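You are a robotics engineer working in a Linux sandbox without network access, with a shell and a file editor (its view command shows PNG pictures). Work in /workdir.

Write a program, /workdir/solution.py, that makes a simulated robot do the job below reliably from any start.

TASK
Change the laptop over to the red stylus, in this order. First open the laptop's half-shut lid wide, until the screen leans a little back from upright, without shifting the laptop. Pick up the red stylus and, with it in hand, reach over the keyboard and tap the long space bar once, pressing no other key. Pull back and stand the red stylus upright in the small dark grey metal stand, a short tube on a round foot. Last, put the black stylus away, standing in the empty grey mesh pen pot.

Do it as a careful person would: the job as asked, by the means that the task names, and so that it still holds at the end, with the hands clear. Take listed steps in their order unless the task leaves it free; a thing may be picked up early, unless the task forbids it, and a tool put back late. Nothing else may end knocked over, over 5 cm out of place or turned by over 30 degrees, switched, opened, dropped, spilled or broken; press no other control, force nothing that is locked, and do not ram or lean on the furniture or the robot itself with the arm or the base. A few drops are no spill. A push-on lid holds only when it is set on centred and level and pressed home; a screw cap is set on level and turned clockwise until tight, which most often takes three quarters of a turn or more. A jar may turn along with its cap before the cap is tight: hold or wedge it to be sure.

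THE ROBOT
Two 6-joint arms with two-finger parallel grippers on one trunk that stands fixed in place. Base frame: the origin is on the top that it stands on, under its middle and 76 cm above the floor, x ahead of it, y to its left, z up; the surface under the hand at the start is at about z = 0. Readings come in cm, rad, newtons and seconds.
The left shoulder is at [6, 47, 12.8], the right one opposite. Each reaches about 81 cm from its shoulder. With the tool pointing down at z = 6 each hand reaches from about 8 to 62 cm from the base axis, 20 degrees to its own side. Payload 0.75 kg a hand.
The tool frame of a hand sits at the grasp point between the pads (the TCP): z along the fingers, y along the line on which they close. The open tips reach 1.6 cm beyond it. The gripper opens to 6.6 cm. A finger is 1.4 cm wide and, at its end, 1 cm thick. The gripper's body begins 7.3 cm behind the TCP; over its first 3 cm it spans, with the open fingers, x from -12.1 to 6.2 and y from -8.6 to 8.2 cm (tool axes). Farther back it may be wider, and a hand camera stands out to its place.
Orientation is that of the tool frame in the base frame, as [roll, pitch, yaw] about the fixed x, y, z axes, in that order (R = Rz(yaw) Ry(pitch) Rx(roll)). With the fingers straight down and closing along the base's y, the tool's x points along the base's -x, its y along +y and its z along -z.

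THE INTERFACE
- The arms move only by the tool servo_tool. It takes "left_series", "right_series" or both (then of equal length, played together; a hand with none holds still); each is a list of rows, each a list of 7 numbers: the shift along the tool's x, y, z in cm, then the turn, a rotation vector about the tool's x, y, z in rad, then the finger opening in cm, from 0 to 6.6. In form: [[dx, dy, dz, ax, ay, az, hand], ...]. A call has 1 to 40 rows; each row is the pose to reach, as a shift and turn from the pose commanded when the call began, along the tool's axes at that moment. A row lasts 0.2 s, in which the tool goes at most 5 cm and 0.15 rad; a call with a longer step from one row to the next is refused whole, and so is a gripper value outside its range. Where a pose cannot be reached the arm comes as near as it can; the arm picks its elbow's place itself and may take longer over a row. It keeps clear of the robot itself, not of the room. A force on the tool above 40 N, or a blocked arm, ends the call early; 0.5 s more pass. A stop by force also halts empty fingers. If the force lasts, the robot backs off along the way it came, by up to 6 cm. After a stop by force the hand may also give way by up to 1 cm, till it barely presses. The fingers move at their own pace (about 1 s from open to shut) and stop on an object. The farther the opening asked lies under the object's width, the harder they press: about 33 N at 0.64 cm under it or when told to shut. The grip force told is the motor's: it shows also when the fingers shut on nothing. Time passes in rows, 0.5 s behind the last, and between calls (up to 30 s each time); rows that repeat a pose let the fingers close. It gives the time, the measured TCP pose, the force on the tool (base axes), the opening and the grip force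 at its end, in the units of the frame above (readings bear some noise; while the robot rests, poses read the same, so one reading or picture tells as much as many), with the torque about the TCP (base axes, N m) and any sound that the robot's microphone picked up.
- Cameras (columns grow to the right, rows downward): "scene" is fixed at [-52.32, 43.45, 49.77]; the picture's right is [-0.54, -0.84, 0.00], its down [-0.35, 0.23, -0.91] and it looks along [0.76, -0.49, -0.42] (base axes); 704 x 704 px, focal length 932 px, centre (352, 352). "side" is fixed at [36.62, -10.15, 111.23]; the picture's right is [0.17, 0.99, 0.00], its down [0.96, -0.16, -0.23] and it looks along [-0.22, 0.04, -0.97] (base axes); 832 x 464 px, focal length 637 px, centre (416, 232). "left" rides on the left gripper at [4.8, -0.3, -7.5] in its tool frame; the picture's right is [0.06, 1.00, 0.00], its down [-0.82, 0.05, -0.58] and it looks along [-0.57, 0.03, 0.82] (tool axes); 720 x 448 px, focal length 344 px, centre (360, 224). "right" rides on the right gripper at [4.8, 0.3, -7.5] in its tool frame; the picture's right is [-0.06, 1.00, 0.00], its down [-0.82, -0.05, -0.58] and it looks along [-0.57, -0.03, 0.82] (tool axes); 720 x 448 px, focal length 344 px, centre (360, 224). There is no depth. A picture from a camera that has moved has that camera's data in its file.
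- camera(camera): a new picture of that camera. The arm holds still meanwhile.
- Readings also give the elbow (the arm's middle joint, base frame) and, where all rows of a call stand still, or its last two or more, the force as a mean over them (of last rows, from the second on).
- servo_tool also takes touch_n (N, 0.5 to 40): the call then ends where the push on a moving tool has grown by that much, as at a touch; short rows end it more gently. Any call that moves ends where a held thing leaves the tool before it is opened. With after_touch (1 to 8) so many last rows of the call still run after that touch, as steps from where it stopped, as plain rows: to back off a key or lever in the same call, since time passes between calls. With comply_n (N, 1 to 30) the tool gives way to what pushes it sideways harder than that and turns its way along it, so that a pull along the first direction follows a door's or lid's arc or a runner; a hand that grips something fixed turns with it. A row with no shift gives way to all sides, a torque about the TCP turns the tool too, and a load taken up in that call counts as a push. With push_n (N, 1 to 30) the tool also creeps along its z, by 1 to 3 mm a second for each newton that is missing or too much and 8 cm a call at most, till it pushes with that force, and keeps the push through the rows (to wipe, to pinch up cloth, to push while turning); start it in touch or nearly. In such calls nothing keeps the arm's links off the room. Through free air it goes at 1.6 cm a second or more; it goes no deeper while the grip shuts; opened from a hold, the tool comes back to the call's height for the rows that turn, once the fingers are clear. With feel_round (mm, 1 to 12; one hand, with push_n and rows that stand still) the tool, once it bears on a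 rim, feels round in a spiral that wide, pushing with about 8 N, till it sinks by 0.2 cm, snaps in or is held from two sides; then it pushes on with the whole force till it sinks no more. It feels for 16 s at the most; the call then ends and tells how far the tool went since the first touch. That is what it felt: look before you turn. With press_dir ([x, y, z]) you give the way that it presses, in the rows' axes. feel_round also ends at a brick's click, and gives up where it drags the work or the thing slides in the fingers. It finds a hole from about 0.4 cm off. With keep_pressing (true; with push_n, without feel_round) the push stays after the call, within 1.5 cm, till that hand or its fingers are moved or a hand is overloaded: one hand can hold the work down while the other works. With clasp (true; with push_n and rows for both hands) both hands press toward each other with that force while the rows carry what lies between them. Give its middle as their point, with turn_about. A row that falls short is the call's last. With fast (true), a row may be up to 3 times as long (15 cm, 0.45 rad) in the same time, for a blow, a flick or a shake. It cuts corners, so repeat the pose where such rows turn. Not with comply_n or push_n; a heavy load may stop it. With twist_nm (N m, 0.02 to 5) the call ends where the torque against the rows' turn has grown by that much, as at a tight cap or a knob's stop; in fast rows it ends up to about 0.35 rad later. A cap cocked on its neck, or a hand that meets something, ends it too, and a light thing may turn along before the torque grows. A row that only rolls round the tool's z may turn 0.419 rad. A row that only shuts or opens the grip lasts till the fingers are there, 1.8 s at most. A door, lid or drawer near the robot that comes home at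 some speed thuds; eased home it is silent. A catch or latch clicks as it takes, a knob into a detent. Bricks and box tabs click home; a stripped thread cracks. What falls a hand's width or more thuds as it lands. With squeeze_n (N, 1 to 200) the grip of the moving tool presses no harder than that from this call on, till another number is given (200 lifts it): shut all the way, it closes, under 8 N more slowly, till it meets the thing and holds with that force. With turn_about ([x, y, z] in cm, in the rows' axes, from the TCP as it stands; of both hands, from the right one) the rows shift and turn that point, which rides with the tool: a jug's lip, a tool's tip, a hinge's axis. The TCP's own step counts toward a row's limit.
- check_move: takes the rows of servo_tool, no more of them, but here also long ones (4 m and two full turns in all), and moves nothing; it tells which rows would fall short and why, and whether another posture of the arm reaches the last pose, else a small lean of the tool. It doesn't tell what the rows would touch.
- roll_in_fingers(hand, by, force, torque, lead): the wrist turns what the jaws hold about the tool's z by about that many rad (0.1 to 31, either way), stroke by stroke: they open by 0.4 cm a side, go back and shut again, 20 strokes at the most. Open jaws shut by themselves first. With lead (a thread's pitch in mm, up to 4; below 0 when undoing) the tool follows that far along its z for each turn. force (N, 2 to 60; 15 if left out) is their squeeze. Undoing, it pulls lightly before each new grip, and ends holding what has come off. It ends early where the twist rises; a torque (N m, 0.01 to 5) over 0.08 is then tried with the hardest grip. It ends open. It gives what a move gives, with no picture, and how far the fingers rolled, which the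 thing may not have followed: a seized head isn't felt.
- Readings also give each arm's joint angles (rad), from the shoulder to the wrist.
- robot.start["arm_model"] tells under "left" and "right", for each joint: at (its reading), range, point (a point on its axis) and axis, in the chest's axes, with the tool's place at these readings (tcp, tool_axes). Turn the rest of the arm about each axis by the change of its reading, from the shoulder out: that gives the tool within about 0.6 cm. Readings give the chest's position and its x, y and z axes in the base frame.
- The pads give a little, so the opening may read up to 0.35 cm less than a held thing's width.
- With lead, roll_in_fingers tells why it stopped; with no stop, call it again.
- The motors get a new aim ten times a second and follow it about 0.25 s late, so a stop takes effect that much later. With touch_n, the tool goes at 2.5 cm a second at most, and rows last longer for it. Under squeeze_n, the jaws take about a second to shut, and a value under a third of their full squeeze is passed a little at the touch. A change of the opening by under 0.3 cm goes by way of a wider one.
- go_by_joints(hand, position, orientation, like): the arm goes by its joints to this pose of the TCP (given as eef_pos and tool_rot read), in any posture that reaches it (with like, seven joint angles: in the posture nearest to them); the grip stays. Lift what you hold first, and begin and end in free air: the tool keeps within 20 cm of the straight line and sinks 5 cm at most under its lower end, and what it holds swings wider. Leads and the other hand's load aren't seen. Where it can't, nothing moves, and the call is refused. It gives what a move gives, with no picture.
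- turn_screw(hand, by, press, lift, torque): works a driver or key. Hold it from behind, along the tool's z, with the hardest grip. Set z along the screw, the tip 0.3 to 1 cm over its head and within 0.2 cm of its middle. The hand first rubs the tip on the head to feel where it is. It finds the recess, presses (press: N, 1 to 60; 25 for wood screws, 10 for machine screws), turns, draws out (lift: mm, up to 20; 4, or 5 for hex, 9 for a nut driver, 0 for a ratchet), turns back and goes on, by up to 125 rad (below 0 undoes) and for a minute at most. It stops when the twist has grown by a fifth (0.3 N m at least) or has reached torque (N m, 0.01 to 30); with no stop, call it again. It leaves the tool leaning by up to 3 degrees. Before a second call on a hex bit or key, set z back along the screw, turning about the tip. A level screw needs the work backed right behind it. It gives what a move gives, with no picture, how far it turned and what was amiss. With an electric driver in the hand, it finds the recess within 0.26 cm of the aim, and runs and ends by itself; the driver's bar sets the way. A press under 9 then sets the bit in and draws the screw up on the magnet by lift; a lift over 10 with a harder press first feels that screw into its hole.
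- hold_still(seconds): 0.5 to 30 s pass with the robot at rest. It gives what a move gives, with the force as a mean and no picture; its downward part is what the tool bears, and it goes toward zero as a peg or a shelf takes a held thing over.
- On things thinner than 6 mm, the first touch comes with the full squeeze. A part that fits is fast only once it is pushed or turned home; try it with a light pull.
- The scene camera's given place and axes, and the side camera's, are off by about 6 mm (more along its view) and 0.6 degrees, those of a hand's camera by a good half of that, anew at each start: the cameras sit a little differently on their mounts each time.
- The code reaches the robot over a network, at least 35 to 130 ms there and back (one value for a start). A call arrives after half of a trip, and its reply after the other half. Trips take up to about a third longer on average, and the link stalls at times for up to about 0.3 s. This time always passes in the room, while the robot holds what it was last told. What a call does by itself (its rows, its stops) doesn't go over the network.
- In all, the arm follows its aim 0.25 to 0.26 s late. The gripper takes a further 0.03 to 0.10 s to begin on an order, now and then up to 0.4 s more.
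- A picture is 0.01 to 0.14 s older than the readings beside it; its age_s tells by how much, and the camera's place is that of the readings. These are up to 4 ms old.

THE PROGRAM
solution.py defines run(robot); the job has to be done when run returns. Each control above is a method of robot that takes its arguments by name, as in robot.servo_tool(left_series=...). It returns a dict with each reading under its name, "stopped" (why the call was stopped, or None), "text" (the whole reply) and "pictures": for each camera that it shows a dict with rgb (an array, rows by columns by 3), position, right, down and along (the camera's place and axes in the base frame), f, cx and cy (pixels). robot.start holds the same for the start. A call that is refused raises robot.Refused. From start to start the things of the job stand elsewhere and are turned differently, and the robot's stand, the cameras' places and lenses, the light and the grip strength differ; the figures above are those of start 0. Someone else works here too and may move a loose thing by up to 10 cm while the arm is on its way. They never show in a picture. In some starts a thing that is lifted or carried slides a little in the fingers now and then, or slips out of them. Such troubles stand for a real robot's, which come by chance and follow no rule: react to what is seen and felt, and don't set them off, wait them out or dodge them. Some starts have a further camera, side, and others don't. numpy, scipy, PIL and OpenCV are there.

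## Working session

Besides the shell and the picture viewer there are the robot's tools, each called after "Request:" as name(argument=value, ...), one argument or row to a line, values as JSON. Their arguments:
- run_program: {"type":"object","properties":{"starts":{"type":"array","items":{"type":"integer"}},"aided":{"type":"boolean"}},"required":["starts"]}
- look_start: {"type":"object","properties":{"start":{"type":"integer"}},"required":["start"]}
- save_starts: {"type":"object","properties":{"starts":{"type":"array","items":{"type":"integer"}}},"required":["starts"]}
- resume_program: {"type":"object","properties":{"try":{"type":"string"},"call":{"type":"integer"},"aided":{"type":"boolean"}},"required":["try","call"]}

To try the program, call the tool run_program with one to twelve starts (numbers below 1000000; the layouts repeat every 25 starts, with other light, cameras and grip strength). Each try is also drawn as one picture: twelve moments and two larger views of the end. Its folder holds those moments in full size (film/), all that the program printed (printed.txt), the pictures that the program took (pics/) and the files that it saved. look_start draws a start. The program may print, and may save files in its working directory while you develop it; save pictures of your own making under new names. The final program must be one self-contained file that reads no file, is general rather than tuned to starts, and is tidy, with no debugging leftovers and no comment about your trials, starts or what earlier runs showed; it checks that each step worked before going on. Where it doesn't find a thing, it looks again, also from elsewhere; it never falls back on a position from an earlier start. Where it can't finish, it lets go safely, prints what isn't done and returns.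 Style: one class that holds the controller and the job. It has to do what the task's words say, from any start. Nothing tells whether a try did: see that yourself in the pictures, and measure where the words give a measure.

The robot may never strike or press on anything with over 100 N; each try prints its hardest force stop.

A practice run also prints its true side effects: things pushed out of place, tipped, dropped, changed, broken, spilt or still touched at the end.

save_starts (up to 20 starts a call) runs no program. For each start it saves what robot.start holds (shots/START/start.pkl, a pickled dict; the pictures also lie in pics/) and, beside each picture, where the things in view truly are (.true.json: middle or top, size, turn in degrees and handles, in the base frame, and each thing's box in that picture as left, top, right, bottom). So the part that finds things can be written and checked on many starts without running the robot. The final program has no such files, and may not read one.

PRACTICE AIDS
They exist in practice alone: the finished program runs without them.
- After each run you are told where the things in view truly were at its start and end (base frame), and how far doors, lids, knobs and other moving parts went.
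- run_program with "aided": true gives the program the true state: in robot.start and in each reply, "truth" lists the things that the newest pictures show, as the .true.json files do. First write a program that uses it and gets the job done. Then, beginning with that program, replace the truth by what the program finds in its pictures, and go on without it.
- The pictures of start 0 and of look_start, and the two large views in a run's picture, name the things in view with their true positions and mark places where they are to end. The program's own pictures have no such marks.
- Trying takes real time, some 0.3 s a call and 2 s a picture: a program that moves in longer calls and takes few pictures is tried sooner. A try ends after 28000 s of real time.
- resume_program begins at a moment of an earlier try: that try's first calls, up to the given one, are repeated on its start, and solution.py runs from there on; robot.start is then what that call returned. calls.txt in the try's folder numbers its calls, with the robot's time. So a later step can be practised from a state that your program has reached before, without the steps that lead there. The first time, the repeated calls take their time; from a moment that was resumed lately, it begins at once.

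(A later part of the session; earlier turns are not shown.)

Request:
run_program(
  starts=[14208,15309,16413,17506,18623,19700,20802,21904,23005,24115,25220,26324],
)

```text
start 14208: the program ran to its end; ended at 307 s after 259 calls; force stops 0; side effects: none; picture: runs/036_start14208/film.png
truly, at the start (base frame, cm): laptop lid middle [42.2, 10.2, 7.8], turned to 35.0 degrees (shut 0.0, open 105.0); stylus middle [11.8, -0.9, 0.5], turned 140.0 degrees; space bar middle [39.5, 12.3, 1.1], slid to -0.0 (shut 0.0, open 0.1); stylus stand top [2.7, -11.7, 0.8], turned 113.0 degrees; stylus middle [19.2, 26.4, 0.5], turned 22.0 degrees; pens top [28.9, -14.2, 0.4], turned -81.0 degrees; pen pot middle [28.9, -14.2, 4.9], turned -81.0 degrees; left alt key middle [39.0, 18.0, 1.1], slid to -0.0 (shut 0.0, open 0.1); letter x key middle [41.0, 16.8, 1.1], slid to -0.0 (shut 0.0, open 0.1); trackpad middle [33.5, 9.4, 0.8], slid to -0.0 (shut 0.0, open 0.1); letter c key middle [41.2, 14.9, 1.1], slid to -0.0 (shut 0.0, open 0.1); caps lock key middle [42.5, 22.4, 1.2], slid to -0.0 (shut 0.0, open 0.1); letter v key middle [41.4, 13.0, 1.1], slid to -0.0 (shut 0.0, open 0.1); letter d key middle [43.0, 16.0, 1.2], slid to -0.0 (shut 0.0, open 0.1); letter f key middle [43.2, 14.1, 1.2], slid to -0.0 (shut 0.0, open 0.1); letter b key middle [41.5, 11.1, 1.1], slid to -0.0 (shut 0.0, open 0.1)
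truly, at the end (base frame, cm): laptop lid middle [54.2, 11.2, 11.7], turned to 103.7 degrees (shut 0.0, open 105.0); stylus middle [2.9, -11.7, 6.9], turned -63.0 degrees; space bar middle [39.5, 12.3, 1.1], slid to -0.0 (shut 0.0, open 0.1); stylus stand top [2.7, -11.7, 0.8], turned 113.0 degrees; stylus middle [29.1, -16.6, 6.4], turned -96.0 degrees; pens top [28.9, -14.2, 0.4], turned -81.0 degrees; mug middle [33.0, -46.0, 5.3], turned 115.0 degrees; coaster middle [33.7, -47.6, 0.3], turned -90.0 degrees; teaspoon middle [35.0, -55.5, 0.7], turned -6.0 degrees; charging cord middle [22.3, 58.4, 0.2]; memory card middle [19.2, -36.5, 0.1], turned -20.0 degrees; sticky notes middle [46.0, -52.0, 0.5], turned -76.0 degrees; lid middle [53.0, -76.0, 21.0], turned -90.0 degrees; kitchen timer dial middle [38.0, -73.0, 4.8], turned to 0.0 degrees (shut 0.0, open 355.0); tumbler middle [52.0, -64.0, 4.6], turned -90.0 degrees; computer mouse middle [12.5, -26.0, 1.9], turned 6.0 degrees
truly, parts that move: laptop lid turns from 0 (shut) to 105 (open) degrees: 35 at the start, 35 to 103.7 on the way, 103.7 at the end; space bar slides from 0 (shut) to 1 (open) mm: -0 at the start, -0 to -0 on the way, -0 at the end; left alt key slides from 0 (shut) to 1 (open) mm: -0 at the start, -0 to -0 on the way, -0 at the end; letter x key slides from 0 (shut) to 1 (open) mm: -0 at the start, -0 to -0 on the way, -0 at the end; trackpad slides from 0 (shut) to 1 (open) mm: -0 at the start, -0 to -0 on the way, -0 at the end; letter c key slides from 0 (shut) to 1 (open) mm: -0 at the start, -0 to -0 on the way, -0 at the end; caps lock key slides from 0 (shut) to 1 (open) mm: -0 at the start, -0 to -0 on the way, -0 at the end; letter v key slides from 0 (shut) to 1 (open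) mm: -0 at the start, -0 to -0 on the way, -0 at the end
All steps are done.

start 15309: the program ran to its end; ended at 333 s after 279 calls; force stops 0; side effects: none; picture: runs/036_start15309/film.png
truly, at the start (base frame, cm): laptop lid middle [42.2, 15.2, 7.8], turned to 35.0 degrees (shut 0.0, open 105.0); stylus middle [12.0, 9.5, 0.5], turned 64.0 degrees; space bar middle [39.5, 17.3, 1.1], slid to -0.0 (shut 0.0, open 0.1); stylus stand top [9.4, -10.2, 0.8], turned -141.0 degrees; stylus middle [16.8, 38.5, 0.5], turned 21.0 degrees; pens top [34.6, -13.6, 0.4], turned -74.0 degrees; mug middle [33.0, -41.0, 5.3], turned 115.0 degrees; coaster middle [33.8, -42.6, 0.3], turned -90.0 degrees; teaspoon middle [35.0, -50.5, 0.7], turned -6.0 degrees; trackpad middle [33.5, 14.4, 0.8], slid to -0.0 (shut 0.0, open 0.1); letter b key middle [41.5, 16.1, 1.1], slid to -0.0 (shut 0.0, open 0.1); lid middle [53.0, -71.0, 21.0], turned -90.0 degrees; letter n key middle [41.7, 14.2, 1.1], slid to -0.0 (shut 0.0, open 0.1); laptop middle [40.0, 15.0, 0.7], turned -85.0 degrees; right alt key middle [40.0, 11.6, 1.1], slid to -0.0 (shut 0.0, open 0.1); kitchen timer dial middle [38.0, -68.0, 4.8], turned to 0.0 degrees (shut 0.0, open 355.0)
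truly, at the end (base frame, cm): laptop lid middle [54.3, 16.2, 11.6], turned to 104.3 degrees (shut 0.0, open 105.0); stylus middle [9.7, -10.2, 6.9], turned 56.0 degrees; space bar middle [39.5, 17.3, 1.1], slid to -0.0 (shut 0.0, open 0.1); stylus stand top [9.4, -10.2, 0.8], turned -141.0 degrees; stylus middle [34.0, -14.7, 6.4], turned -135.0 degrees; pens top [34.3, -12.4, 0.4], turned -75.0 degrees; mug middle [33.0, -41.0, 5.3], turned 115.0 degrees; coaster middle [33.8, -42.6, 0.3], turned -90.0 degrees; teaspoon middle [35.0, -50.5, 0.7], turned -6.0 degrees; charging plug middle [30.0, 57.6, 0.4], turned -180.0 degrees; lid middle [53.0, -71.0, 21.0], turned -90.0 degrees; kitchen timer dial middle [38.0, -68.0, 4.8], turned to 0.0 degrees (shut 0.0, open 355.0); sticky notes middle [46.0, -47.0, 0.5], turned -76.0 degrees; charging cord middle [22.3, 63.4, 0.2]; memory card middle [19.2, -31.5, 0.1], turned -20.0 degrees; left ctrl key middle [38.6, 27.3, 1.1], slid to -0.0 (shut 0.0, open 0.1)
truly, parts that move: laptop lid turns from 0 (shut) to 105 (open) degrees: 35 at the start, 35 to 104.3 on the way, 104.3 at the end; space bar slides from 0 (shut) to 1 (open) mm: -0 at the start, -0 to -0 on the way, -0 at the end; trackpad slides from 0 (shut) to 1 (open) mm: -0 at the start, -0 to -0 on the way, -0 at the end; letter b key slides from 0 (shut) to 1 (open) mm: -0 at the start, -0 to -0 on the way, -0 at the end; letter n key slides from 0 (shut) to 1 (open) mm: -0 at the start, -0 to -0 on the way, -0 at the end; right alt key slides from 0 (shut) to 1 (open) mm: -0 at the start, -0 to -0 on the way, -0 at the end; kitchen timer dial turns from 0 (shut) to 355 (open) degrees: 0 at the start, 0 to 0 on the way, 0 at the end; left ctrl key slides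 from 0 (shut) to 1 (open) mm: -0 at the start, -0 to -0 on the way, -0 at the end
All steps are done.

start 16413: the program ran to its end; ended at 273 s after 220 calls; force stops 0; side effects: none; picture: runs/036_start16413/film.png
truly, at the start (base frame, cm): laptop lid middle [47.2, 10.2, 7.8], turned to 35.0 degrees (shut 0.0, open 105.0); stylus middle [13.2, 11.5, 0.5], turned -158.0 degrees; space bar middle [44.5, 12.3, 1.1], slid to -0.0 (shut 0.0, open 0.1); stylus stand top [9.8, -12.0, 0.8], turned 100.0 degrees; stylus middle [13.1, 29.2, 0.5], turned 28.0 degrees; pens top [34.0, -16.8, 0.4], turned 82.0 degrees; mug middle [38.0, -46.0, 5.3], turned 115.0 degrees; coaster middle [38.8, -47.6, 0.3], turned -90.0 degrees; memory card middle [24.2, -36.5, 0.1], turned -20.0 degrees; teaspoon middle [40.0, -55.5, 0.7], turned -6.0 degrees; left ctrl key middle [43.6, 22.3, 1.1], slid to -0.0 (shut 0.0, open 0.1); fn key middle [43.8, 19.9, 1.1], slid to -0.0 (shut 0.0, open 0.1); left alt key middle [44.0, 18.0, 1.1], slid to -0.0 (shut 0.0, open 0.1); trackpad middle [38.5, 9.4, 0.8], slid to -0.0 (shut 0.0, open 0.1); left shift key middle [45.6, 21.8, 1.1], slid to -0.0 (shut 0.0, open 0.1); letter z key middle [45.9, 18.7, 1.1], slid to -0.0 (shut 0.0, open 0.1)
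truly, at the end (base frame, cm): laptop lid middle [59.1, 11.2, 11.7], turned to 103.6 degrees (shut 0.0, open 105.0); stylus middle [9.9, -12.5, 6.9], turned -99.0 degrees; space bar middle [44.5, 12.3, 1.1], slid to -0.0 (shut 0.0, open 0.1); stylus stand top [9.8, -12.0, 0.8], turned 100.0 degrees; stylus middle [33.6, -17.9, 6.0], turned -96.0 degrees; pens top [34.0, -16.9, 0.4], turned 82.0 degrees; mug middle [38.0, -46.0, 5.3], turned 115.0 degrees; coaster middle [38.8, -47.6, 0.3], turned -90.0 degrees; memory card middle [24.2, -36.5, 0.1], turned -20.0 degrees; teaspoon middle [40.0, -55.5, 0.7], turned -6.0 degrees; sticky notes middle [51.0, -52.0, 0.5], turned -76.0 degrees; computer mouse middle [17.5, -26.0, 1.9], turned 6.0 degrees; notebook middle [23.0, -70.0, 0.7], turned -98.0 degrees; kitchen timer dial middle [43.0, -73.0, 4.8], turned to 0.0 degrees (shut 0.0, open 355.0); lid middle [58.0, -76.0, 21.0], turned -90.0 degrees; pen pot middle [34.0, -16.9, 4.9], turned 82.0 degrees
truly, parts that move: laptop lid turns from 0 (shut) to 105 (open) degrees: 35 at the start, 35 to 103.6 on the way, 103.6 at the end; space bar slides from 0 (shut) to 1 (open) mm: -0 at the start, -0 to -0 on the way, -0 at the end; left ctrl key slides from 0 (shut) to 1 (open) mm: -0 at the start, -0 to -0 on the way, -0 at the end; fn key slides from 0 (shut) to 1 (open) mm: -0 at the start, -0 to -0 on the way, -0 at the end; left alt key slides from 0 (shut) to 1 (open) mm: -0 at the start, -0 to -0 on the way, -0 at the end; trackpad slides from 0 (shut) to 1 (open) mm: -0 at the start, -0 to -0 on the way, -0 at the end; left shift key slides from 0 (shut) to 1 (open) mm: -0 at the start, -0 to -0 on the way, -0 at the end; letter z key slides from 0 (shut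) to 1 (open) mm: -0 at the start, -0 to -0 on the way, -0 at the end
All steps are done.

start 17506: the program ran to its end; ended at 315 s after 258 calls; force stops 0; side effects: none; picture: runs/036_start17506/film.png
truly, at the start (base frame, cm): laptop lid middle [42.2, 10.2, 7.8], turned to 35.0 degrees (shut 0.0, open 105.0); stylus middle [24.0, 2.3, 0.5], turned -98.0 degrees; space bar middle [39.5, 12.3, 1.1], slid to -0.0 (shut 0.0, open 0.1); stylus stand top [16.2, -2.1, 0.8], turned -134.0 degrees; stylus middle [7.3, 18.4, 0.5], turned 17.0 degrees; pens top [26.2, -28.0, 0.4], turned -30.0 degrees; trackpad middle [33.5, 9.4, 0.8], slid to -0.0 (shut 0.0, open 0.1); stylus stand middle [16.2, -2.1, 2.5], turned -134.0 degrees; pen pot middle [26.2, -28.0, 4.9], turned -30.0 degrees; left alt key middle [39.0, 18.0, 1.1], slid to -0.0 (shut 0.0, open 0.1); right arrow key middle [40.3, -2.9, 1.1], slid to -0.0 (shut 0.0, open 0.1); fn key middle [38.8, 19.9, 1.1], slid to -0.0 (shut 0.0, open 0.1); down arrow key middle [40.2, -1.0, 1.1], slid to -0.0 (shut 0.0, open 0.1); letter c key middle [41.2, 14.9, 1.1], slid to -0.0 (shut 0.0, open 0.1); letter x key middle [41.0, 16.8, 1.1], slid to -0.0 (shut 0.0, open 0.1); letter v key middle [41.4, 13.0, 1.1], slid to -0.0 (shut 0.0, open 0.1)
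truly, at the end (base frame, cm): laptop lid middle [54.2, 11.2, 11.7], turned to 104.1 degrees (shut 0.0, open 105.0); stylus middle [16.3, -2.3, 6.9], turned 2.0 degrees; space bar middle [39.5, 12.3, 1.1], slid to -0.0 (shut 0.0, open 0.1); stylus stand top [16.2, -2.1, 0.8], turned -134.0 degrees; stylus middle [26.3, -25.9, 6.2], turned 94.0 degrees; pens top [26.2, -28.0, 0.4], turned -30.0 degrees; mug middle [33.0, -46.0, 5.3], turned 115.0 degrees; coaster middle [33.7, -47.6, 0.3], turned -90.0 degrees; charging plug middle [30.0, 52.6, 0.4], turned 180.0 degrees; teaspoon middle [35.0, -55.5, 0.7], turned -6.0 degrees; pen pot middle [26.2, -28.0, 4.9], turned -30.0 degrees; memory card middle [19.2, -36.5, 0.1], turned -20.0 degrees; sticky notes middle [46.0, -52.0, 0.5], turned -76.0 degrees; lid middle [53.0, -76.0, 21.0], turned -90.0 degrees; kitchen timer dial middle [38.0, -73.0, 4.8], turned to 0.0 degrees (shut 0.0, open 355.0); tumbler middle [52.0, -64.0, 4.6], turned -90.0 degrees
truly, parts that move: laptop lid turns from 0 (shut) to 105 (open) degrees: 35 at the start, 35 to 104.1 on the way, 104.1 at the end; space bar slides from 0 (shut) to 1 (open) mm: -0 at the start, -0 to -0 on the way, -0 at the end; trackpad slides from 0 (shut) to 1 (open) mm: -0 at the start, -0 to -0 on the way, -0 at the end; left alt key slides from 0 (shut) to 1 (open) mm: -0 at the start, -0 to -0 on the way, -0 at the end; right arrow key slides from 0 (shut) to 1 (open) mm: -0 at the start, -0 to -0 on the way, -0 at the end; fn key slides from 0 (shut) to 1 (open) mm: -0 at the start, -0 to -0 on the way, -0 at the end; down arrow key slides from 0 (shut) to 1 (open) mm: -0 at the start, -0 to -0 on the way, -0 at the end; letter c key slides from 0 (shut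) to 1 (open) mm: -0 at the start, -0 to -0 on the way, -0 at the end
All steps are done.

start 18623: the program ran to its end; ended at 317 s after 249 calls; force stops 0; side effects: none; picture: runs/036_start18623/film.png
truly, at the start (base frame, cm): laptop lid middle [42.2, 15.2, 7.8], turned to 35.0 degrees (shut 0.0, open 105.0); stylus middle [9.5, 12.4, 0.5], turned 178.0 degrees; space bar middle [39.5, 17.3, 1.1], slid to -0.0 (shut 0.0, open 0.1); stylus stand top [30.5, -8.8, 0.8], turned -92.0 degrees; stylus middle [5.4, 23.0, 0.5], turned -14.0 degrees; pens top [29.6, -26.9, 0.4], turned -147.0 degrees; mug middle [33.0, -41.0, 5.3], turned 115.0 degrees; coaster middle [33.8, -42.6, 0.3], turned -90.0 degrees; teaspoon middle [35.0, -50.5, 0.7], turned -6.0 degrees; trackpad middle [33.5, 14.4, 0.8], slid to -0.0 (shut 0.0, open 0.1); left alt key middle [39.0, 23.0, 1.1], slid to -0.0 (shut 0.0, open 0.1); letter x key middle [41.0, 21.8, 1.1], slid to -0.0 (shut 0.0, open 0.1); letter z key middle [40.9, 23.7, 1.1], slid to -0.0 (shut 0.0, open 0.1); letter c key middle [41.2, 19.9, 1.1], slid to -0.0 (shut 0.0, open 0.1); letter v key middle [41.4, 18.0, 1.1], slid to -0.0 (shut 0.0, open 0.1); letter b key middle [41.5, 16.1, 1.1], slid to -0.0 (shut 0.0, open 0.1)
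truly, at the end (base frame, cm): laptop lid middle [54.2, 16.2, 11.7], turned to 104.0 degrees (shut 0.0, open 105.0); stylus middle [30.9, -8.9, 6.9], turned -55.0 degrees; space bar middle [39.5, 17.3, 1.1], slid to -0.0 (shut 0.0, open 0.1); stylus stand top [30.5, -8.8, 0.8], turned -93.0 degrees; stylus middle [31.3, -25.5, 6.3], turned 47.0 degrees; pens top [29.6, -26.9, 0.4], turned -147.0 degrees; mug middle [33.0, -41.0, 5.3], turned 115.0 degrees; coaster middle [33.8, -42.6, 0.3], turned -90.0 degrees; teaspoon middle [35.0, -50.5, 0.7], turned -6.0 degrees; pen pot middle [29.6, -26.9, 4.9], turned -147.0 degrees; lid middle [53.0, -71.0, 21.0], turned -90.0 degrees; kitchen timer dial middle [38.0, -68.0, 4.8], turned to 0.0 degrees (shut 0.0, open 355.0); sticky notes middle [46.0, -47.0, 0.5], turned -76.0 degrees; memory card middle [19.2, -31.5, 0.1], turned -20.0 degrees; kitchen timer middle [38.0, -68.0, 1.7], turned -100.0 degrees; notebook middle [18.0, -65.0, 0.7], turned -98.0 degrees
truly, parts that move: laptop lid turns from 0 (shut) to 105 (open) degrees: 35 at the start, 35 to 104 on the way, 104 at the end; space bar slides from 0 (shut) to 1 (open) mm: -0 at the start, -0 to -0 on the way, -0 at the end; trackpad slides from 0 (shut) to 1 (open) mm: -0 at the start, -0 to -0 on the way, -0 at the end; left alt key slides from 0 (shut) to 1 (open) mm: -0 at the start, -0 to -0 on the way, -0 at the end; letter x key slides from 0 (shut) to 1 (open) mm: -0 at the start, -0 to -0 on the way, -0 at the end; letter z key slides from 0 (shut) to 1 (open) mm: -0 at the start, -0 to -0 on the way, -0 at the end; letter c key slides from 0 (shut) to 1 (open) mm: -0 at the start, -0 to -0 on the way, -0 at the end; letter v key slides from 0 (shut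) to 1 (open) mm: -0 at the start, -0 to -0 on the way, -0 at the end
All steps are done.

start 19700: the program ran to its end; ended at 328 s after 258 calls; force stops 0; side effects: none; picture: runs/036_start19700/film.png
truly, at the start (base frame, cm): laptop lid middle [42.2, 10.2, 7.8], turned to 35.0 degrees (shut 0.0, open 105.0); stylus middle [15.1, 8.8, 0.5], turned -160.0 degrees; space bar middle [39.5, 12.3, 1.1], slid to -0.0 (shut 0.0, open 0.1); stylus stand top [21.6, -3.0, 0.8], turned 25.0 degrees; stylus middle [9.6, 26.5, 0.5], turned -135.0 degrees; pens top [38.0, -28.2, 0.4], turned 24.0 degrees; stylus stand middle [21.6, -3.0, 2.5], turned 25.0 degrees; left alt key middle [39.0, 18.0, 1.1], slid to -0.0 (shut 0.0, open 0.1); fn key middle [38.8, 19.9, 1.1], slid to -0.0 (shut 0.0, open 0.1); trackpad middle [33.5, 9.4, 0.8], slid to -0.0 (shut 0.0, open 0.1); left ctrl key middle [38.6, 22.3, 1.1], slid to -0.0 (shut 0.0, open 0.1); letter z key middle [40.9, 18.7, 1.1], slid to -0.0 (shut 0.0, open 0.1); letter x key middle [41.0, 16.8, 1.1], slid to -0.0 (shut 0.0, open 0.1); left shift key middle [40.6, 21.8, 1.1], slid to -0.0 (shut 0.0, open 0.1); letter c key middle [41.2, 14.9, 1.1], slid to -0.0 (shut 0.0, open 0.1); letter v key middle [41.4, 13.0, 1.1], slid to -0.0 (shut 0.0, open 0.1)
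truly, at the end (base frame, cm): laptop lid middle [54.1, 11.2, 11.7], turned to 103.3 degrees (shut 0.0, open 105.0); stylus middle [21.8, -2.7, 6.9], turned 6.0 degrees; space bar middle [39.5, 12.3, 1.1], slid to -0.0 (shut 0.0, open 0.1); stylus stand top [21.6, -3.0, 0.8], turned 25.0 degrees; stylus middle [40.0, -28.2, 6.2], turned -11.0 degrees; pens top [38.0, -28.2, 0.4], turned 24.0 degrees; mug middle [33.0, -46.0, 5.3], turned 115.0 degrees; coaster middle [33.7, -47.6, 0.3], turned -90.0 degrees; charging plug middle [30.0, 52.6, 0.4], turned 180.0 degrees; teaspoon middle [35.0, -55.5, 0.7], turned -6.0 degrees; charging cord middle [22.3, 58.4, 0.2]; pen pot middle [38.0, -28.2, 4.9], turned 24.0 degrees; sticky notes middle [46.0, -52.0, 0.5], turned -76.0 degrees; lid middle [53.0, -76.0, 21.0], turned -90.0 degrees; kitchen timer dial middle [38.0, -73.0, 4.8], turned to 0.0 degrees (shut 0.0, open 355.0); tumbler middle [52.0, -64.0, 4.6], turned -90.0 degrees
truly, parts that move: laptop lid turns from 0 (shut) to 105 (open) degrees: 35 at the start, 35 to 103.3 on the way, 103.3 at the end; space bar slides from 0 (shut) to 1 (open) mm: -0 at the start, -0 to -0 on the way, -0 at the end; left alt key slides from 0 (shut) to 1 (open) mm: -0 at the start, -0 to -0 on the way, -0 at the end; fn key slides from 0 (shut) to 1 (open) mm: -0 at the start, -0 to -0 on the way, -0 at the end; trackpad slides from 0 (shut) to 1 (open) mm: -0 at the start, -0 to -0 on the way, -0 at the end; left ctrl key slides from 0 (shut) to 1 (open) mm: -0 at the start, -0 to -0 on the way, -0 at the end; letter z key slides from 0 (shut) to 1 (open) mm: -0 at the start, -0 to -0 on the way, -0 at the end; letter x key slides from 0 (shut) to 1 (open) mm: -0 at the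 start, -0 to -0 on the way, -0 at the end
All steps are done.

start 20802: the program ran to its end; ended at 344 s after 295 calls; force stops 0; side effects: none; picture: runs/036_start20802/film.png
truly, at the start (base frame, cm): laptop lid middle [42.2, 15.2, 7.8], turned to 35.0 degrees (shut 0.0, open 105.0); stylus middle [10.3, 3.2, 0.5], turned -72.0 degrees; space bar middle [39.5, 17.3, 1.1], slid to -0.0 (shut 0.0, open 0.1); stylus stand top [28.7, -9.2, 0.8], turned -82.0 degrees; stylus middle [15.8, 28.1, 0.5], turned -69.0 degrees; pens top [40.1, -25.5, 0.4], turned 113.0 degrees; mug middle [33.0, -41.0, 5.3], turned 115.0 degrees; coaster middle [33.8, -42.6, 0.3], turned -90.0 degrees; teaspoon middle [35.0, -50.5, 0.7], turned -6.0 degrees; trackpad middle [33.5, 14.4, 0.8], slid to -0.0 (shut 0.0, open 0.1); left alt key middle [39.0, 23.0, 1.1], slid to -0.0 (shut 0.0, open 0.1); fn key middle [38.8, 24.9, 1.1], slid to -0.0 (shut 0.0, open 0.1); left ctrl key middle [38.6, 27.3, 1.1], slid to -0.0 (shut 0.0, open 0.1); letter z key middle [40.9, 23.7, 1.1], slid to -0.0 (shut 0.0, open 0.1); letter x key middle [41.0, 21.8, 1.1], slid to -0.0 (shut 0.0, open 0.1); lid middle [53.0, -71.0, 21.0], turned -90.0 degrees
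truly, at the end (base frame, cm): laptop lid middle [54.2, 16.2, 11.7], turned to 103.7 degrees (shut 0.0, open 105.0); stylus middle [28.6, -8.9, 6.9], turned 144.0 degrees; space bar middle [39.5, 17.3, 1.1], slid to -0.0 (shut 0.0, open 0.1); stylus stand top [28.6, -9.2, 0.8], turned -82.0 degrees; stylus middle [40.3, -23.6, 6.3], turned 91.0 degrees; pens top [40.1, -25.5, 0.4], turned 113.0 degrees; mug middle [33.0, -41.0, 5.3], turned 115.0 degrees; coaster middle [33.8, -42.6, 0.3], turned -90.0 degrees; teaspoon middle [35.0, -50.5, 0.7], turned -6.0 degrees; charging plug middle [30.0, 57.6, 0.4], turned -180.0 degrees; lid middle [53.0, -71.0, 21.0], turned -90.0 degrees; kitchen timer dial middle [38.0, -68.0, 4.8], turned to 0.0 degrees (shut 0.0, open 355.0); sticky notes middle [46.0, -47.0, 0.5], turned -76.0 degrees; pen pot middle [40.1, -25.5, 4.9], turned 113.0 degrees; charging cord middle [22.3, 63.4, 0.2]; memory card middle [19.2, -31.5, 0.1], turned -20.0 degrees
truly, parts that move: laptop lid turns from 0 (shut) to 105 (open) degrees: 35 at the start, 35 to 103.7 on the way, 103.7 at the end; space bar slides from 0 (shut) to 1 (open) mm: -0 at the start, -0 to -0 on the way, -0 at the end; trackpad slides from 0 (shut) to 1 (open) mm: -0 at the start, -0 to -0 on the way, -0 at the end; left alt key slides from 0 (shut) to 1 (open) mm: -0 at the start, -0 to -0 on the way, -0 at the end; fn key slides from 0 (shut) to 1 (open) mm: -0 at the start, -0 to -0 on the way, -0 at the end; left ctrl key slides from 0 (shut) to 1 (open) mm: -0 at the start, -0 to -0 on the way, -0 at the end; letter z key slides from 0 (shut) to 1 (open) mm: -0 at the start, -0 to -0 on the way, -0 at the end; letter x key slides from 0 (shut) to 1 (open) mm: -0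 at the start, -0 to -0 on the way, -0 at the end
All steps are done.

start 21904: the program ran to its end; ended at 268 s after 214 calls; force stops 0; side effects: none; picture: runs/036_start21904/film.png
truly, at the start (base frame, cm): laptop lid middle [42.2, 15.2, 7.8], turned to 35.0 degrees (shut 0.0, open 105.0); stylus middle [12.7, 7.7, 0.5], turned 65.0 degrees; space bar middle [39.5, 17.3, 1.1], slid to -0.0 (shut 0.0, open 0.1); stylus stand top [13.1, -4.5, 0.8], turned -174.0 degrees; stylus middle [23.8, 11.6, 0.5], turned -98.0 degrees; pens top [41.8, -23.3, 0.4], turned -50.0 degrees; mug middle [33.0, -41.0, 5.3], turned 115.0 degrees; trackpad middle [33.5, 14.4, 0.8], slid to -0.0 (shut 0.0, open 0.1); coaster middle [33.8, -42.6, 0.3], turned -90.0 degrees; teaspoon middle [35.0, -50.5, 0.7], turned -6.0 degrees; left alt key middle [39.0, 23.0, 1.1], slid to -0.0 (shut 0.0, open 0.1); fn key middle [38.8, 24.9, 1.1], slid to -0.0 (shut 0.0, open 0.1); letter c key middle [41.2, 19.9, 1.1], slid to -0.0 (shut 0.0, open 0.1); letter v key middle [41.4, 18.0, 1.1], slid to -0.0 (shut 0.0, open 0.1); letter x key middle [41.0, 21.8, 1.1], slid to -0.0 (shut 0.0, open 0.1); letter b key middle [41.5, 16.1, 1.1], slid to -0.0 (shut 0.0, open 0.1)
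truly, at the end (base frame, cm): laptop lid middle [54.1, 16.2, 11.7], turned to 103.7 degrees (shut 0.0, open 105.0); stylus middle [12.9, -4.3, 6.9], turned 165.0 degrees; space bar middle [39.5, 17.3, 1.1], slid to -0.0 (shut 0.0, open 0.1); stylus stand top [13.1, -4.3, 0.8], turned -174.0 degrees; stylus middle [41.6, -25.2, 6.1], turned -118.0 degrees; pens top [41.8, -23.3, 0.4], turned -50.0 degrees; mug middle [33.0, -41.0, 5.3], turned 115.0 degrees; coaster middle [33.8, -42.6, 0.3], turned -90.0 degrees; teaspoon middle [35.0, -50.5, 0.7], turned -6.0 degrees; charging plug middle [30.0, 57.6, 0.4], turned -180.0 degrees; lid middle [53.0, -71.0, 21.0], turned -90.0 degrees; kitchen timer dial middle [38.0, -68.0, 4.8], turned to 0.0 degrees (shut 0.0, open 355.0); sticky notes middle [46.0, -47.0, 0.5], turned -76.0 degrees; charging cord middle [22.3, 63.4, 0.2]; memory card middle [19.2, -31.5, 0.1], turned -20.0 degrees; kitchen timer middle [38.0, -68.0, 1.7], turned -100.0 degrees
truly, parts that move: laptop lid turns from 0 (shut) to 105 (open) degrees: 35 at the start, 35 to 103.7 on the way, 103.7 at the end; space bar slides from 0 (shut) to 1 (open) mm: -0 at the start, -0 to -0 on the way, -0 at the end; trackpad slides from 0 (shut) to 1 (open) mm: -0 at the start, -0 to -0 on the way, -0 at the end; left alt key slides from 0 (shut) to 1 (open) mm: -0 at the start, -0 to -0 on the way, -0 at the end; fn key slides from 0 (shut) to 1 (open) mm: -0 at the start, -0 to -0 on the way, -0 at the end; letter c key slides from 0 (shut) to 1 (open) mm: -0 at the start, -0 to -0 on the way, -0 at the end; letter v key slides from 0 (shut) to 1 (open) mm: -0 at the start, -0 to -0 on the way, -0 at the end; letter x key slides from 0 (shut) to 1 (open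) mm: -0 at the start, -0 to -0 on the way, -0 at the end
All steps are done.

start 23005: the program ran to its end; ended at 323 s after 255 calls; force stops 0; side effects: none; picture: runs/036_start23005/film.png
truly, at the start (base frame, cm): laptop lid middle [42.2, 5.2, 7.8], turned to 35.0 degrees (shut 0.0, open 105.0); stylus middle [14.4, 6.4, 0.5], turned -79.0 degrees; space bar middle [39.5, 7.3, 1.1], slid to -0.0 (shut 0.0, open 0.1); stylus stand top [24.1, -26.9, 0.8], turned 174.0 degrees; stylus middle [23.3, 29.5, 0.5], turned -98.0 degrees; pens top [44.8, -29.2, 0.4], turned 100.0 degrees; trackpad middle [33.5, 4.4, 0.8], slid to -0.0 (shut 0.0, open 0.1); left alt key middle [39.0, 13.0, 1.1], slid to -0.0 (shut 0.0, open 0.1); fn key middle [38.8, 14.9, 1.1], slid to -0.0 (shut 0.0, open 0.1); right arrow key middle [40.3, -7.9, 1.1], slid to -0.0 (shut 0.0, open 0.1); down arrow key middle [40.2, -6.0, 1.1], slid to -0.0 (shut 0.0, open 0.1); letter c key middle [41.2, 9.9, 1.1], slid to -0.0 (shut 0.0, open 0.1); letter v key middle [41.4, 8.0, 1.1], slid to -0.0 (shut 0.0, open 0.1); letter x key middle [41.0, 11.8, 1.1], slid to -0.0 (shut 0.0, open 0.1); left arrow key middle [40.0, -4.1, 1.1], slid to -0.0 (shut 0.0, open 0.1); letter b key middle [41.5, 6.1, 1.1], slid to -0.0 (shut 0.0, open 0.1)
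truly, at the end (base frame, cm): laptop lid middle [54.1, 6.2, 11.7], turned to 103.3 degrees (shut 0.0, open 105.0); stylus middle [24.6, -26.8, 6.9], turned -3.0 degrees; space bar middle [39.5, 7.3, 1.1], slid to -0.0 (shut 0.0, open 0.1); stylus stand top [24.1, -26.9, 0.8], turned 174.0 degrees; stylus middle [46.2, -30.3, 6.3], turned -32.0 degrees; mug middle [33.0, -51.0, 5.3], turned 115.0 degrees; charging plug middle [30.0, 47.6, 0.4], turned -180.0 degrees; coaster middle [33.8, -52.6, 0.3], turned -90.0 degrees; charging cord middle [22.3, 53.4, 0.2]; memory card middle [19.2, -41.5, 0.1], turned -20.0 degrees; teaspoon middle [35.0, -60.5, 0.7], turned -6.0 degrees; pen pot middle [44.9, -29.2, 4.9], turned 100.0 degrees; sticky notes middle [46.0, -57.0, 0.5], turned -76.0 degrees; stylus stand middle [24.1, -26.9, 2.5], turned 174.0 degrees; computer mouse middle [12.5, -31.0, 1.9], turned 6.0 degrees; power bank middle [16.5, 67.0, 1.2], turned -90.0 degrees
truly, parts that move: laptop lid turns from 0 (shut) to 105 (open) degrees: 35 at the start, 35 to 103.3 on the way, 103.3 at the end; space bar slides from 0 (shut) to 1 (open) mm: -0 at the start, -0 to -0 on the way, -0 at the end; trackpad slides from 0 (shut) to 1 (open) mm: -0 at the start, -0 to -0 on the way, -0 at the end; left alt key slides from 0 (shut) to 1 (open) mm: -0 at the start, -0 to -0 on the way, -0 at the end; fn key slides from 0 (shut) to 1 (open) mm: -0 at the start, -0 to -0 on the way, -0 at the end; right arrow key slides from 0 (shut) to 1 (open) mm: -0 at the start, -0 to -0 on the way, -0 at the end; down arrow key slides from 0 (shut) to 1 (open) mm: -0 at the start, -0 to -0 on the way, -0 at the end; letter c key slides from 0 (shut) to 1 (open) mm: -0 at the start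, -0 to -0 on the way, -0 at the end
All steps are done.

start 24115: the program ran to its end; ended at 263 s after 221 calls; force stops 0; side effects: none; picture: runs/036_start24115/film.png
truly, at the start (base frame, cm): laptop lid middle [42.2, 10.2, 7.8], turned to 35.0 degrees (shut 0.0, open 105.0); stylus middle [8.6, 6.5, 0.5], turned 72.0 degrees; space bar middle [39.5, 12.3, 1.1], slid to -0.0 (shut 0.0, open 0.1); stylus stand top [19.7, -8.1, 0.8], turned 144.0 degrees; stylus middle [8.9, 19.9, 0.5], turned -115.0 degrees; pens top [44.8, -18.9, 0.4], turned -140.0 degrees; stylus stand middle [19.7, -8.1, 2.5], turned 144.0 degrees; left ctrl key middle [38.6, 22.3, 1.1], slid to -0.0 (shut 0.0, open 0.1); fn key middle [38.8, 19.9, 1.1], slid to -0.0 (shut 0.0, open 0.1); left alt key middle [39.0, 18.0, 1.1], slid to -0.0 (shut 0.0, open 0.1); left shift key middle [40.6, 21.8, 1.1], slid to -0.0 (shut 0.0, open 0.1); letter z key middle [40.9, 18.7, 1.1], slid to -0.0 (shut 0.0, open 0.1); trackpad middle [33.5, 9.4, 0.8], slid to -0.0 (shut 0.0, open 0.1); letter x key middle [41.0, 16.8, 1.1], slid to -0.0 (shut 0.0, open 0.1); pen pot middle [44.8, -18.9, 4.9], turned -140.0 degrees; caps lock key middle [42.5, 22.4, 1.2], slid to -0.0 (shut 0.0, open 0.1)
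truly, at the end (base frame, cm): laptop lid middle [54.1, 11.2, 11.7], turned to 103.6 degrees (shut 0.0, open 105.0); stylus middle [20.2, -7.9, 6.9], turned 12.0 degrees; space bar middle [39.5, 12.3, 1.1], slid to -0.0 (shut 0.0, open 0.1); stylus stand top [19.7, -8.0, 0.8], turned 145.0 degrees; stylus middle [45.1, -16.8, 6.3], turned 44.0 degrees; pens top [44.8, -18.8, 0.4], turned -140.0 degrees; mug middle [33.0, -46.0, 5.3], turned 115.0 degrees; coaster middle [33.7, -47.6, 0.3], turned -90.0 degrees; teaspoon middle [35.0, -55.5, 0.7], turned -6.0 degrees; memory card middle [19.2, -36.5, 0.1], turned -20.0 degrees; sticky notes middle [46.0, -52.0, 0.5], turned -76.0 degrees; lid middle [53.0, -76.0, 21.0], turned -90.0 degrees; kitchen timer dial middle [38.0, -73.0, 4.8], turned to 0.0 degrees (shut 0.0, open 355.0); tumbler middle [52.0, -64.0, 4.6], turned -90.0 degrees; computer mouse middle [12.5, -26.0, 1.9], turned 6.0 degrees; notebook middle [18.0, -70.0, 0.7], turned -98.0 degrees
truly, parts that move: laptop lid turns from 0 (shut) to 105 (open) degrees: 35 at the start, 35 to 103.6 on the way, 103.6 at the end; space bar slides from 0 (shut) to 1 (open) mm: -0 at the start, -0 to -0 on the way, -0 at the end; left ctrl key slides from 0 (shut) to 1 (open) mm: -0 at the start, -0 to -0 on the way, -0 at the end; fn key slides from 0 (shut) to 1 (open) mm: -0 at the start, -0 to -0 on the way, -0 at the end; left alt key slides from 0 (shut) to 1 (open) mm: -0 at the start, -0 to -0 on the way, -0 at the end; left shift key slides from 0 (shut) to 1 (open) mm: -0 at the start, -0 to -0 on the way, -0 at the end; letter z key slides from 0 (shut) to 1 (open) mm: -0 at the start, -0 to -0 on the way, -0 at the end; trackpad slides from 0 (shut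) to 1 (open) mm: -0 at the start, -0 to -0 on the way, -0 at the end
All steps are done.

start 25220: the program ran to its end; ended at 315 s after 258 calls; force stops 0; side effects: none; picture: runs/036_start25220/film.png
truly, at the start (base frame, cm): laptop lid middle [52.2, 10.2, 7.8], turned to 35.0 degrees (shut 0.0, open 105.0); stylus middle [13.8, 2.7, 0.5], turned -107.0 degrees; space bar middle [49.5, 12.3, 1.1], slid to -0.0 (shut 0.0, open 0.1); stylus stand top [31.0, -11.2, 0.8], turned -68.0 degrees; stylus middle [18.7, 18.1, 0.5], turned -78.0 degrees; pens top [54.2, -25.7, 0.4], turned -56.0 degrees; mug middle [43.0, -46.0, 5.3], turned 115.0 degrees; memory card middle [29.2, -36.5, 0.1], turned -20.0 degrees; coaster middle [43.8, -47.6, 0.3], turned -90.0 degrees; trackpad middle [43.5, 9.4, 0.8], slid to -0.0 (shut 0.0, open 0.1); fn key middle [48.8, 19.9, 1.1], slid to -0.0 (shut 0.0, open 0.1); left ctrl key middle [48.6, 22.3, 1.1], slid to -0.0 (shut 0.0, open 0.1); left alt key middle [49.0, 18.0, 1.1], slid to -0.0 (shut 0.0, open 0.1); teaspoon middle [45.0, -55.5, 0.7], turned -6.0 degrees; left shift key middle [50.6, 21.8, 1.1], slid to -0.0 (shut 0.0, open 0.1); letter z key middle [50.9, 18.7, 1.1], slid to -0.0 (shut 0.0, open 0.1)
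truly, at the end (base frame, cm): laptop lid middle [64.3, 11.3, 11.6], turned to 104.6 degrees (shut 0.0, open 105.0); stylus middle [31.0, -11.1, 6.9], turned 173.0 degrees; space bar middle [49.5, 12.3, 1.1], slid to -0.0 (shut 0.0, open 0.1); stylus stand top [31.1, -11.1, 0.8], turned -68.0 degrees; stylus middle [53.8, -23.5, 6.3], turned 95.0 degrees; pens top [54.2, -25.7, 0.4], turned -56.0 degrees; mug middle [43.0, -46.0, 5.3], turned 115.0 degrees; memory card middle [29.2, -36.5, 0.1], turned -20.0 degrees; charging plug middle [40.0, 52.6, 0.4], turned -180.0 degrees; charging cord middle [32.3, 58.4, 0.2]; coaster middle [43.8, -47.6, 0.3], turned -90.0 degrees; teaspoon middle [45.0, -55.5, 0.7], turned -6.0 degrees; computer mouse middle [22.5, -26.0, 1.9], turned 6.0 degrees; notebook middle [28.0, -70.0, 0.7], turned -98.0 degrees; sticky notes middle [56.0, -52.0, 0.5], turned -76.0 degrees; pen pot middle [54.2, -25.7, 4.9], turned -56.0 degrees
truly, parts that move: laptop lid turns from 0 (shut) to 105 (open) degrees: 35 at the start, 35 to 104.6 on the way, 104.6 at the end; space bar slides from 0 (shut) to 1 (open) mm: -0 at the start, -0 to -0 on the way, -0 at the end; trackpad slides from 0 (shut) to 1 (open) mm: -0 at the start, -0 to -0 on the way, -0 at the end; fn key slides from 0 (shut) to 1 (open) mm: -0 at the start, -0 to -0 on the way, -0 at the end; left ctrl key slides from 0 (shut) to 1 (open) mm: -0 at the start, -0 to -0 on the way, -0 at the end; left alt key slides from 0 (shut) to 1 (open) mm: -0 at the start, -0 to -0 on the way, -0 at the end; left shift key slides from 0 (shut) to 1 (open) mm: -0 at the start, -0 to -0 on the way, -0 at the end; letter z key slides from 0 (shut) to 1 (open) mm: -0 at the start, -0 to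 -0 on the way, -0 at the end
All steps are done.

start 26324: the program ran to its end; ended at 296 s after 250 calls; force stops 0; side effects: none; picture: runs/036_start26324/film.png
truly, at the start (base frame, cm): laptop lid middle [52.2, 10.2, 7.8], turned to 35.0 degrees (shut 0.0, open 105.0); stylus middle [22.2, 6.5, 0.5], turned 180.0 degrees; space bar middle [49.5, 12.3, 1.1], slid to -0.0 (shut 0.0, open 0.1); stylus stand top [18.1, -4.2, 0.8], turned 50.0 degrees; stylus middle [24.7, 26.6, 0.5], turned -42.0 degrees; stylus stand middle [18.1, -4.2, 2.5], turned 50.0 degrees; computer mouse middle [22.5, -26.0, 1.9], turned 6.0 degrees; trackpad middle [43.5, 9.4, 0.8], slid to -0.0 (shut 0.0, open 0.1); left ctrl key middle [48.6, 22.3, 1.1], slid to -0.0 (shut 0.0, open 0.1); fn key middle [48.8, 19.9, 1.1], slid to -0.0 (shut 0.0, open 0.1); left alt key middle [49.0, 18.0, 1.1], slid to -0.0 (shut 0.0, open 0.1); left shift key middle [50.6, 21.8, 1.1], slid to -0.0 (shut 0.0, open 0.1); letter z key middle [50.9, 18.7, 1.1], slid to -0.0 (shut 0.0, open 0.1); letter x key middle [51.0, 16.8, 1.1], slid to -0.0 (shut 0.0, open 0.1); letter c key middle [51.2, 14.9, 1.1], slid to -0.0 (shut 0.0, open 0.1); letter v key middle [51.4, 13.0, 1.1], slid to -0.0 (shut 0.0, open 0.1)
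truly, at the end (base frame, cm): laptop lid middle [64.1, 11.2, 11.7], turned to 103.5 degrees (shut 0.0, open 105.0); stylus middle [18.1, -4.6, 6.9], turned -118.0 degrees; space bar middle [49.5, 12.3, 1.1], slid to -0.0 (shut 0.0, open 0.1); stylus stand top [18.1, -4.2, 0.8], turned 50.0 degrees; stylus middle [48.8, -29.6, 6.2], turned 85.0 degrees; mug middle [43.0, -46.0, 5.3], turned 115.0 degrees; memory card middle [29.2, -36.5, 0.1], turned -20.0 degrees; charging plug middle [40.0, 52.6, 0.4], turned 180.0 degrees; charging cord middle [32.3, 58.4, 0.2]; coaster middle [43.7, -47.6, 0.3], turned -90.0 degrees; teaspoon middle [45.0, -55.5, 0.7], turned -6.0 degrees; pen pot middle [48.4, -31.5, 4.9], turned -106.0 degrees; computer mouse middle [22.5, -26.0, 1.9], turned 6.0 degrees; notebook middle [28.0, -70.0, 0.7], turned -98.0 degrees; power bank middle [26.5, 72.0, 1.2], turned -90.0 degrees; sticky notes middle [56.0, -52.0, 0.5], turned -76.0 degrees
truly, parts that move: laptop lid turns from 0 (shut) to 105 (open) degrees: 35 at the start, 35 to 103.5 on the way, 103.5 at the end; space bar slides from 0 (shut) to 1 (open) mm: -0 at the start, -0 to -0 on the way, -0 at the end; trackpad slides from 0 (shut) to 1 (open) mm: -0 at the start, -0 to -0 on the way, -0 at the end; left ctrl key slides from 0 (shut) to 1 (open) mm: -0 at the start, -0 to -0 on the way, -0 at the end; fn key slides from 0 (shut) to 1 (open) mm: -0 at the start, -0 to -0 on the way, -0 at the end; left alt key slides from 0 (shut) to 1 (open) mm: -0 at the start, -0 to -0 on the way, -0 at the end; left shift key slides from 0 (shut) to 1 (open) mm: -0 at the start, -0 to -0 on the way, -0 at the end; letter z key slides from 0 (shut) to 1 (open) mm: -0 at the start,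 -0 to -0 on the way, -0 at the end
All steps are done.
```

```bash
cd /workdir && cp solution.py dev/final_036.py; ls runs/036_start15309/pics | grep png | tail -12; tail -48 runs/036_start15309/calls.txt | tr '\n' ';'; ls runs/036_start15309/film; python3 - <<'E'
from PIL import Image
import glob,numpy as np
fs=sorted(glob.glob('/workdir/runs/036_start15309/pics/*_left.png'))[-6:]
print(fs)
ims=[np.array(Image.open(f).convert('RGB').resize((640,398))) for f in fs]
Image.fromarray(np.vstack([np.hstack(ims[i:i+2]) for i in (0,2,4)])).save('/tmp/a.png')
E
```

```text
187_left.png
211_left.png
214_left.png
220_left.png
234_left.png
246_left.png
260_left.png
263_left.png
269_left.png
281_left.png
286_left.png
308_left.png
232 278.6 s camera;233 281.3 s servo_tool;234 282.4 s hold_still;235 282.6 s camera;236 284.3 s servo_tool;237 285.6 s servo_tool;238 287.4 s servo_tool;239 288.6 s hold_still;240 288.8 s camera;241 289.5 s check_move;242 289.6 s check_move;243 289.8 s check_move;244 289.9 s check_move;245 290.0 s check_move;246 291.7 s go_by_joints;247 293.4 s go_by_joints;248 295.0 s go_by_joints;249 296.6 s go_by_joints;250 296.7 s check_move;251 297.8 s hold_still;252 297.9 s camera;253 301.5 s servo_tool;254 302.9 s servo_tool;255 304.0 s hold_still;256 304.2 s camera;257 306.1 s servo_tool;258 307.3 s servo_tool;259 308.4 s servo_tool;260 309.4 s servo_tool;261 311.0 s servo_tool;262 311.9 s servo_tool;263 313.0 s servo_tool;264 314.2 s servo_tool;265 315.0 s servo_tool;266 316.2 s servo_tool;267 317.3 s servo_tool;268 318.3 s servo_tool;269 319.4 s servo_tool;270 320.6 s servo_tool;271 321.9 s servo_tool;272 323.0 s servo_tool;273 324.3 s servo_tool;274 326.3 s servo_tool;275 327.5 s servo_tool;276 328.6 s hold_still;277 328.8 s camera;278 330.9 s go_by_joints;279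 332.7 s go_by_joints;00_0s.png
01_16s.png
02_50s.png
03_67s.png
04_84s.png
05_130s.png
06_147s.png
07_175s.png
08_207s.png
09_244s.png
10_287s.png
11_333s.png
['/workdir/runs/036_start15309/pics/260_left.png', '/workdir/runs/036_start15309/pics/263_left.png', '/workdir/runs/036_start15309/pics/269_left.png', '/workdir/runs/036_start15309/pics/281_left.png', '/workdir/runs/036_start15309/pics/286_left.png', '/workdir/runs/036_start15309/pics/308_left.png']
```

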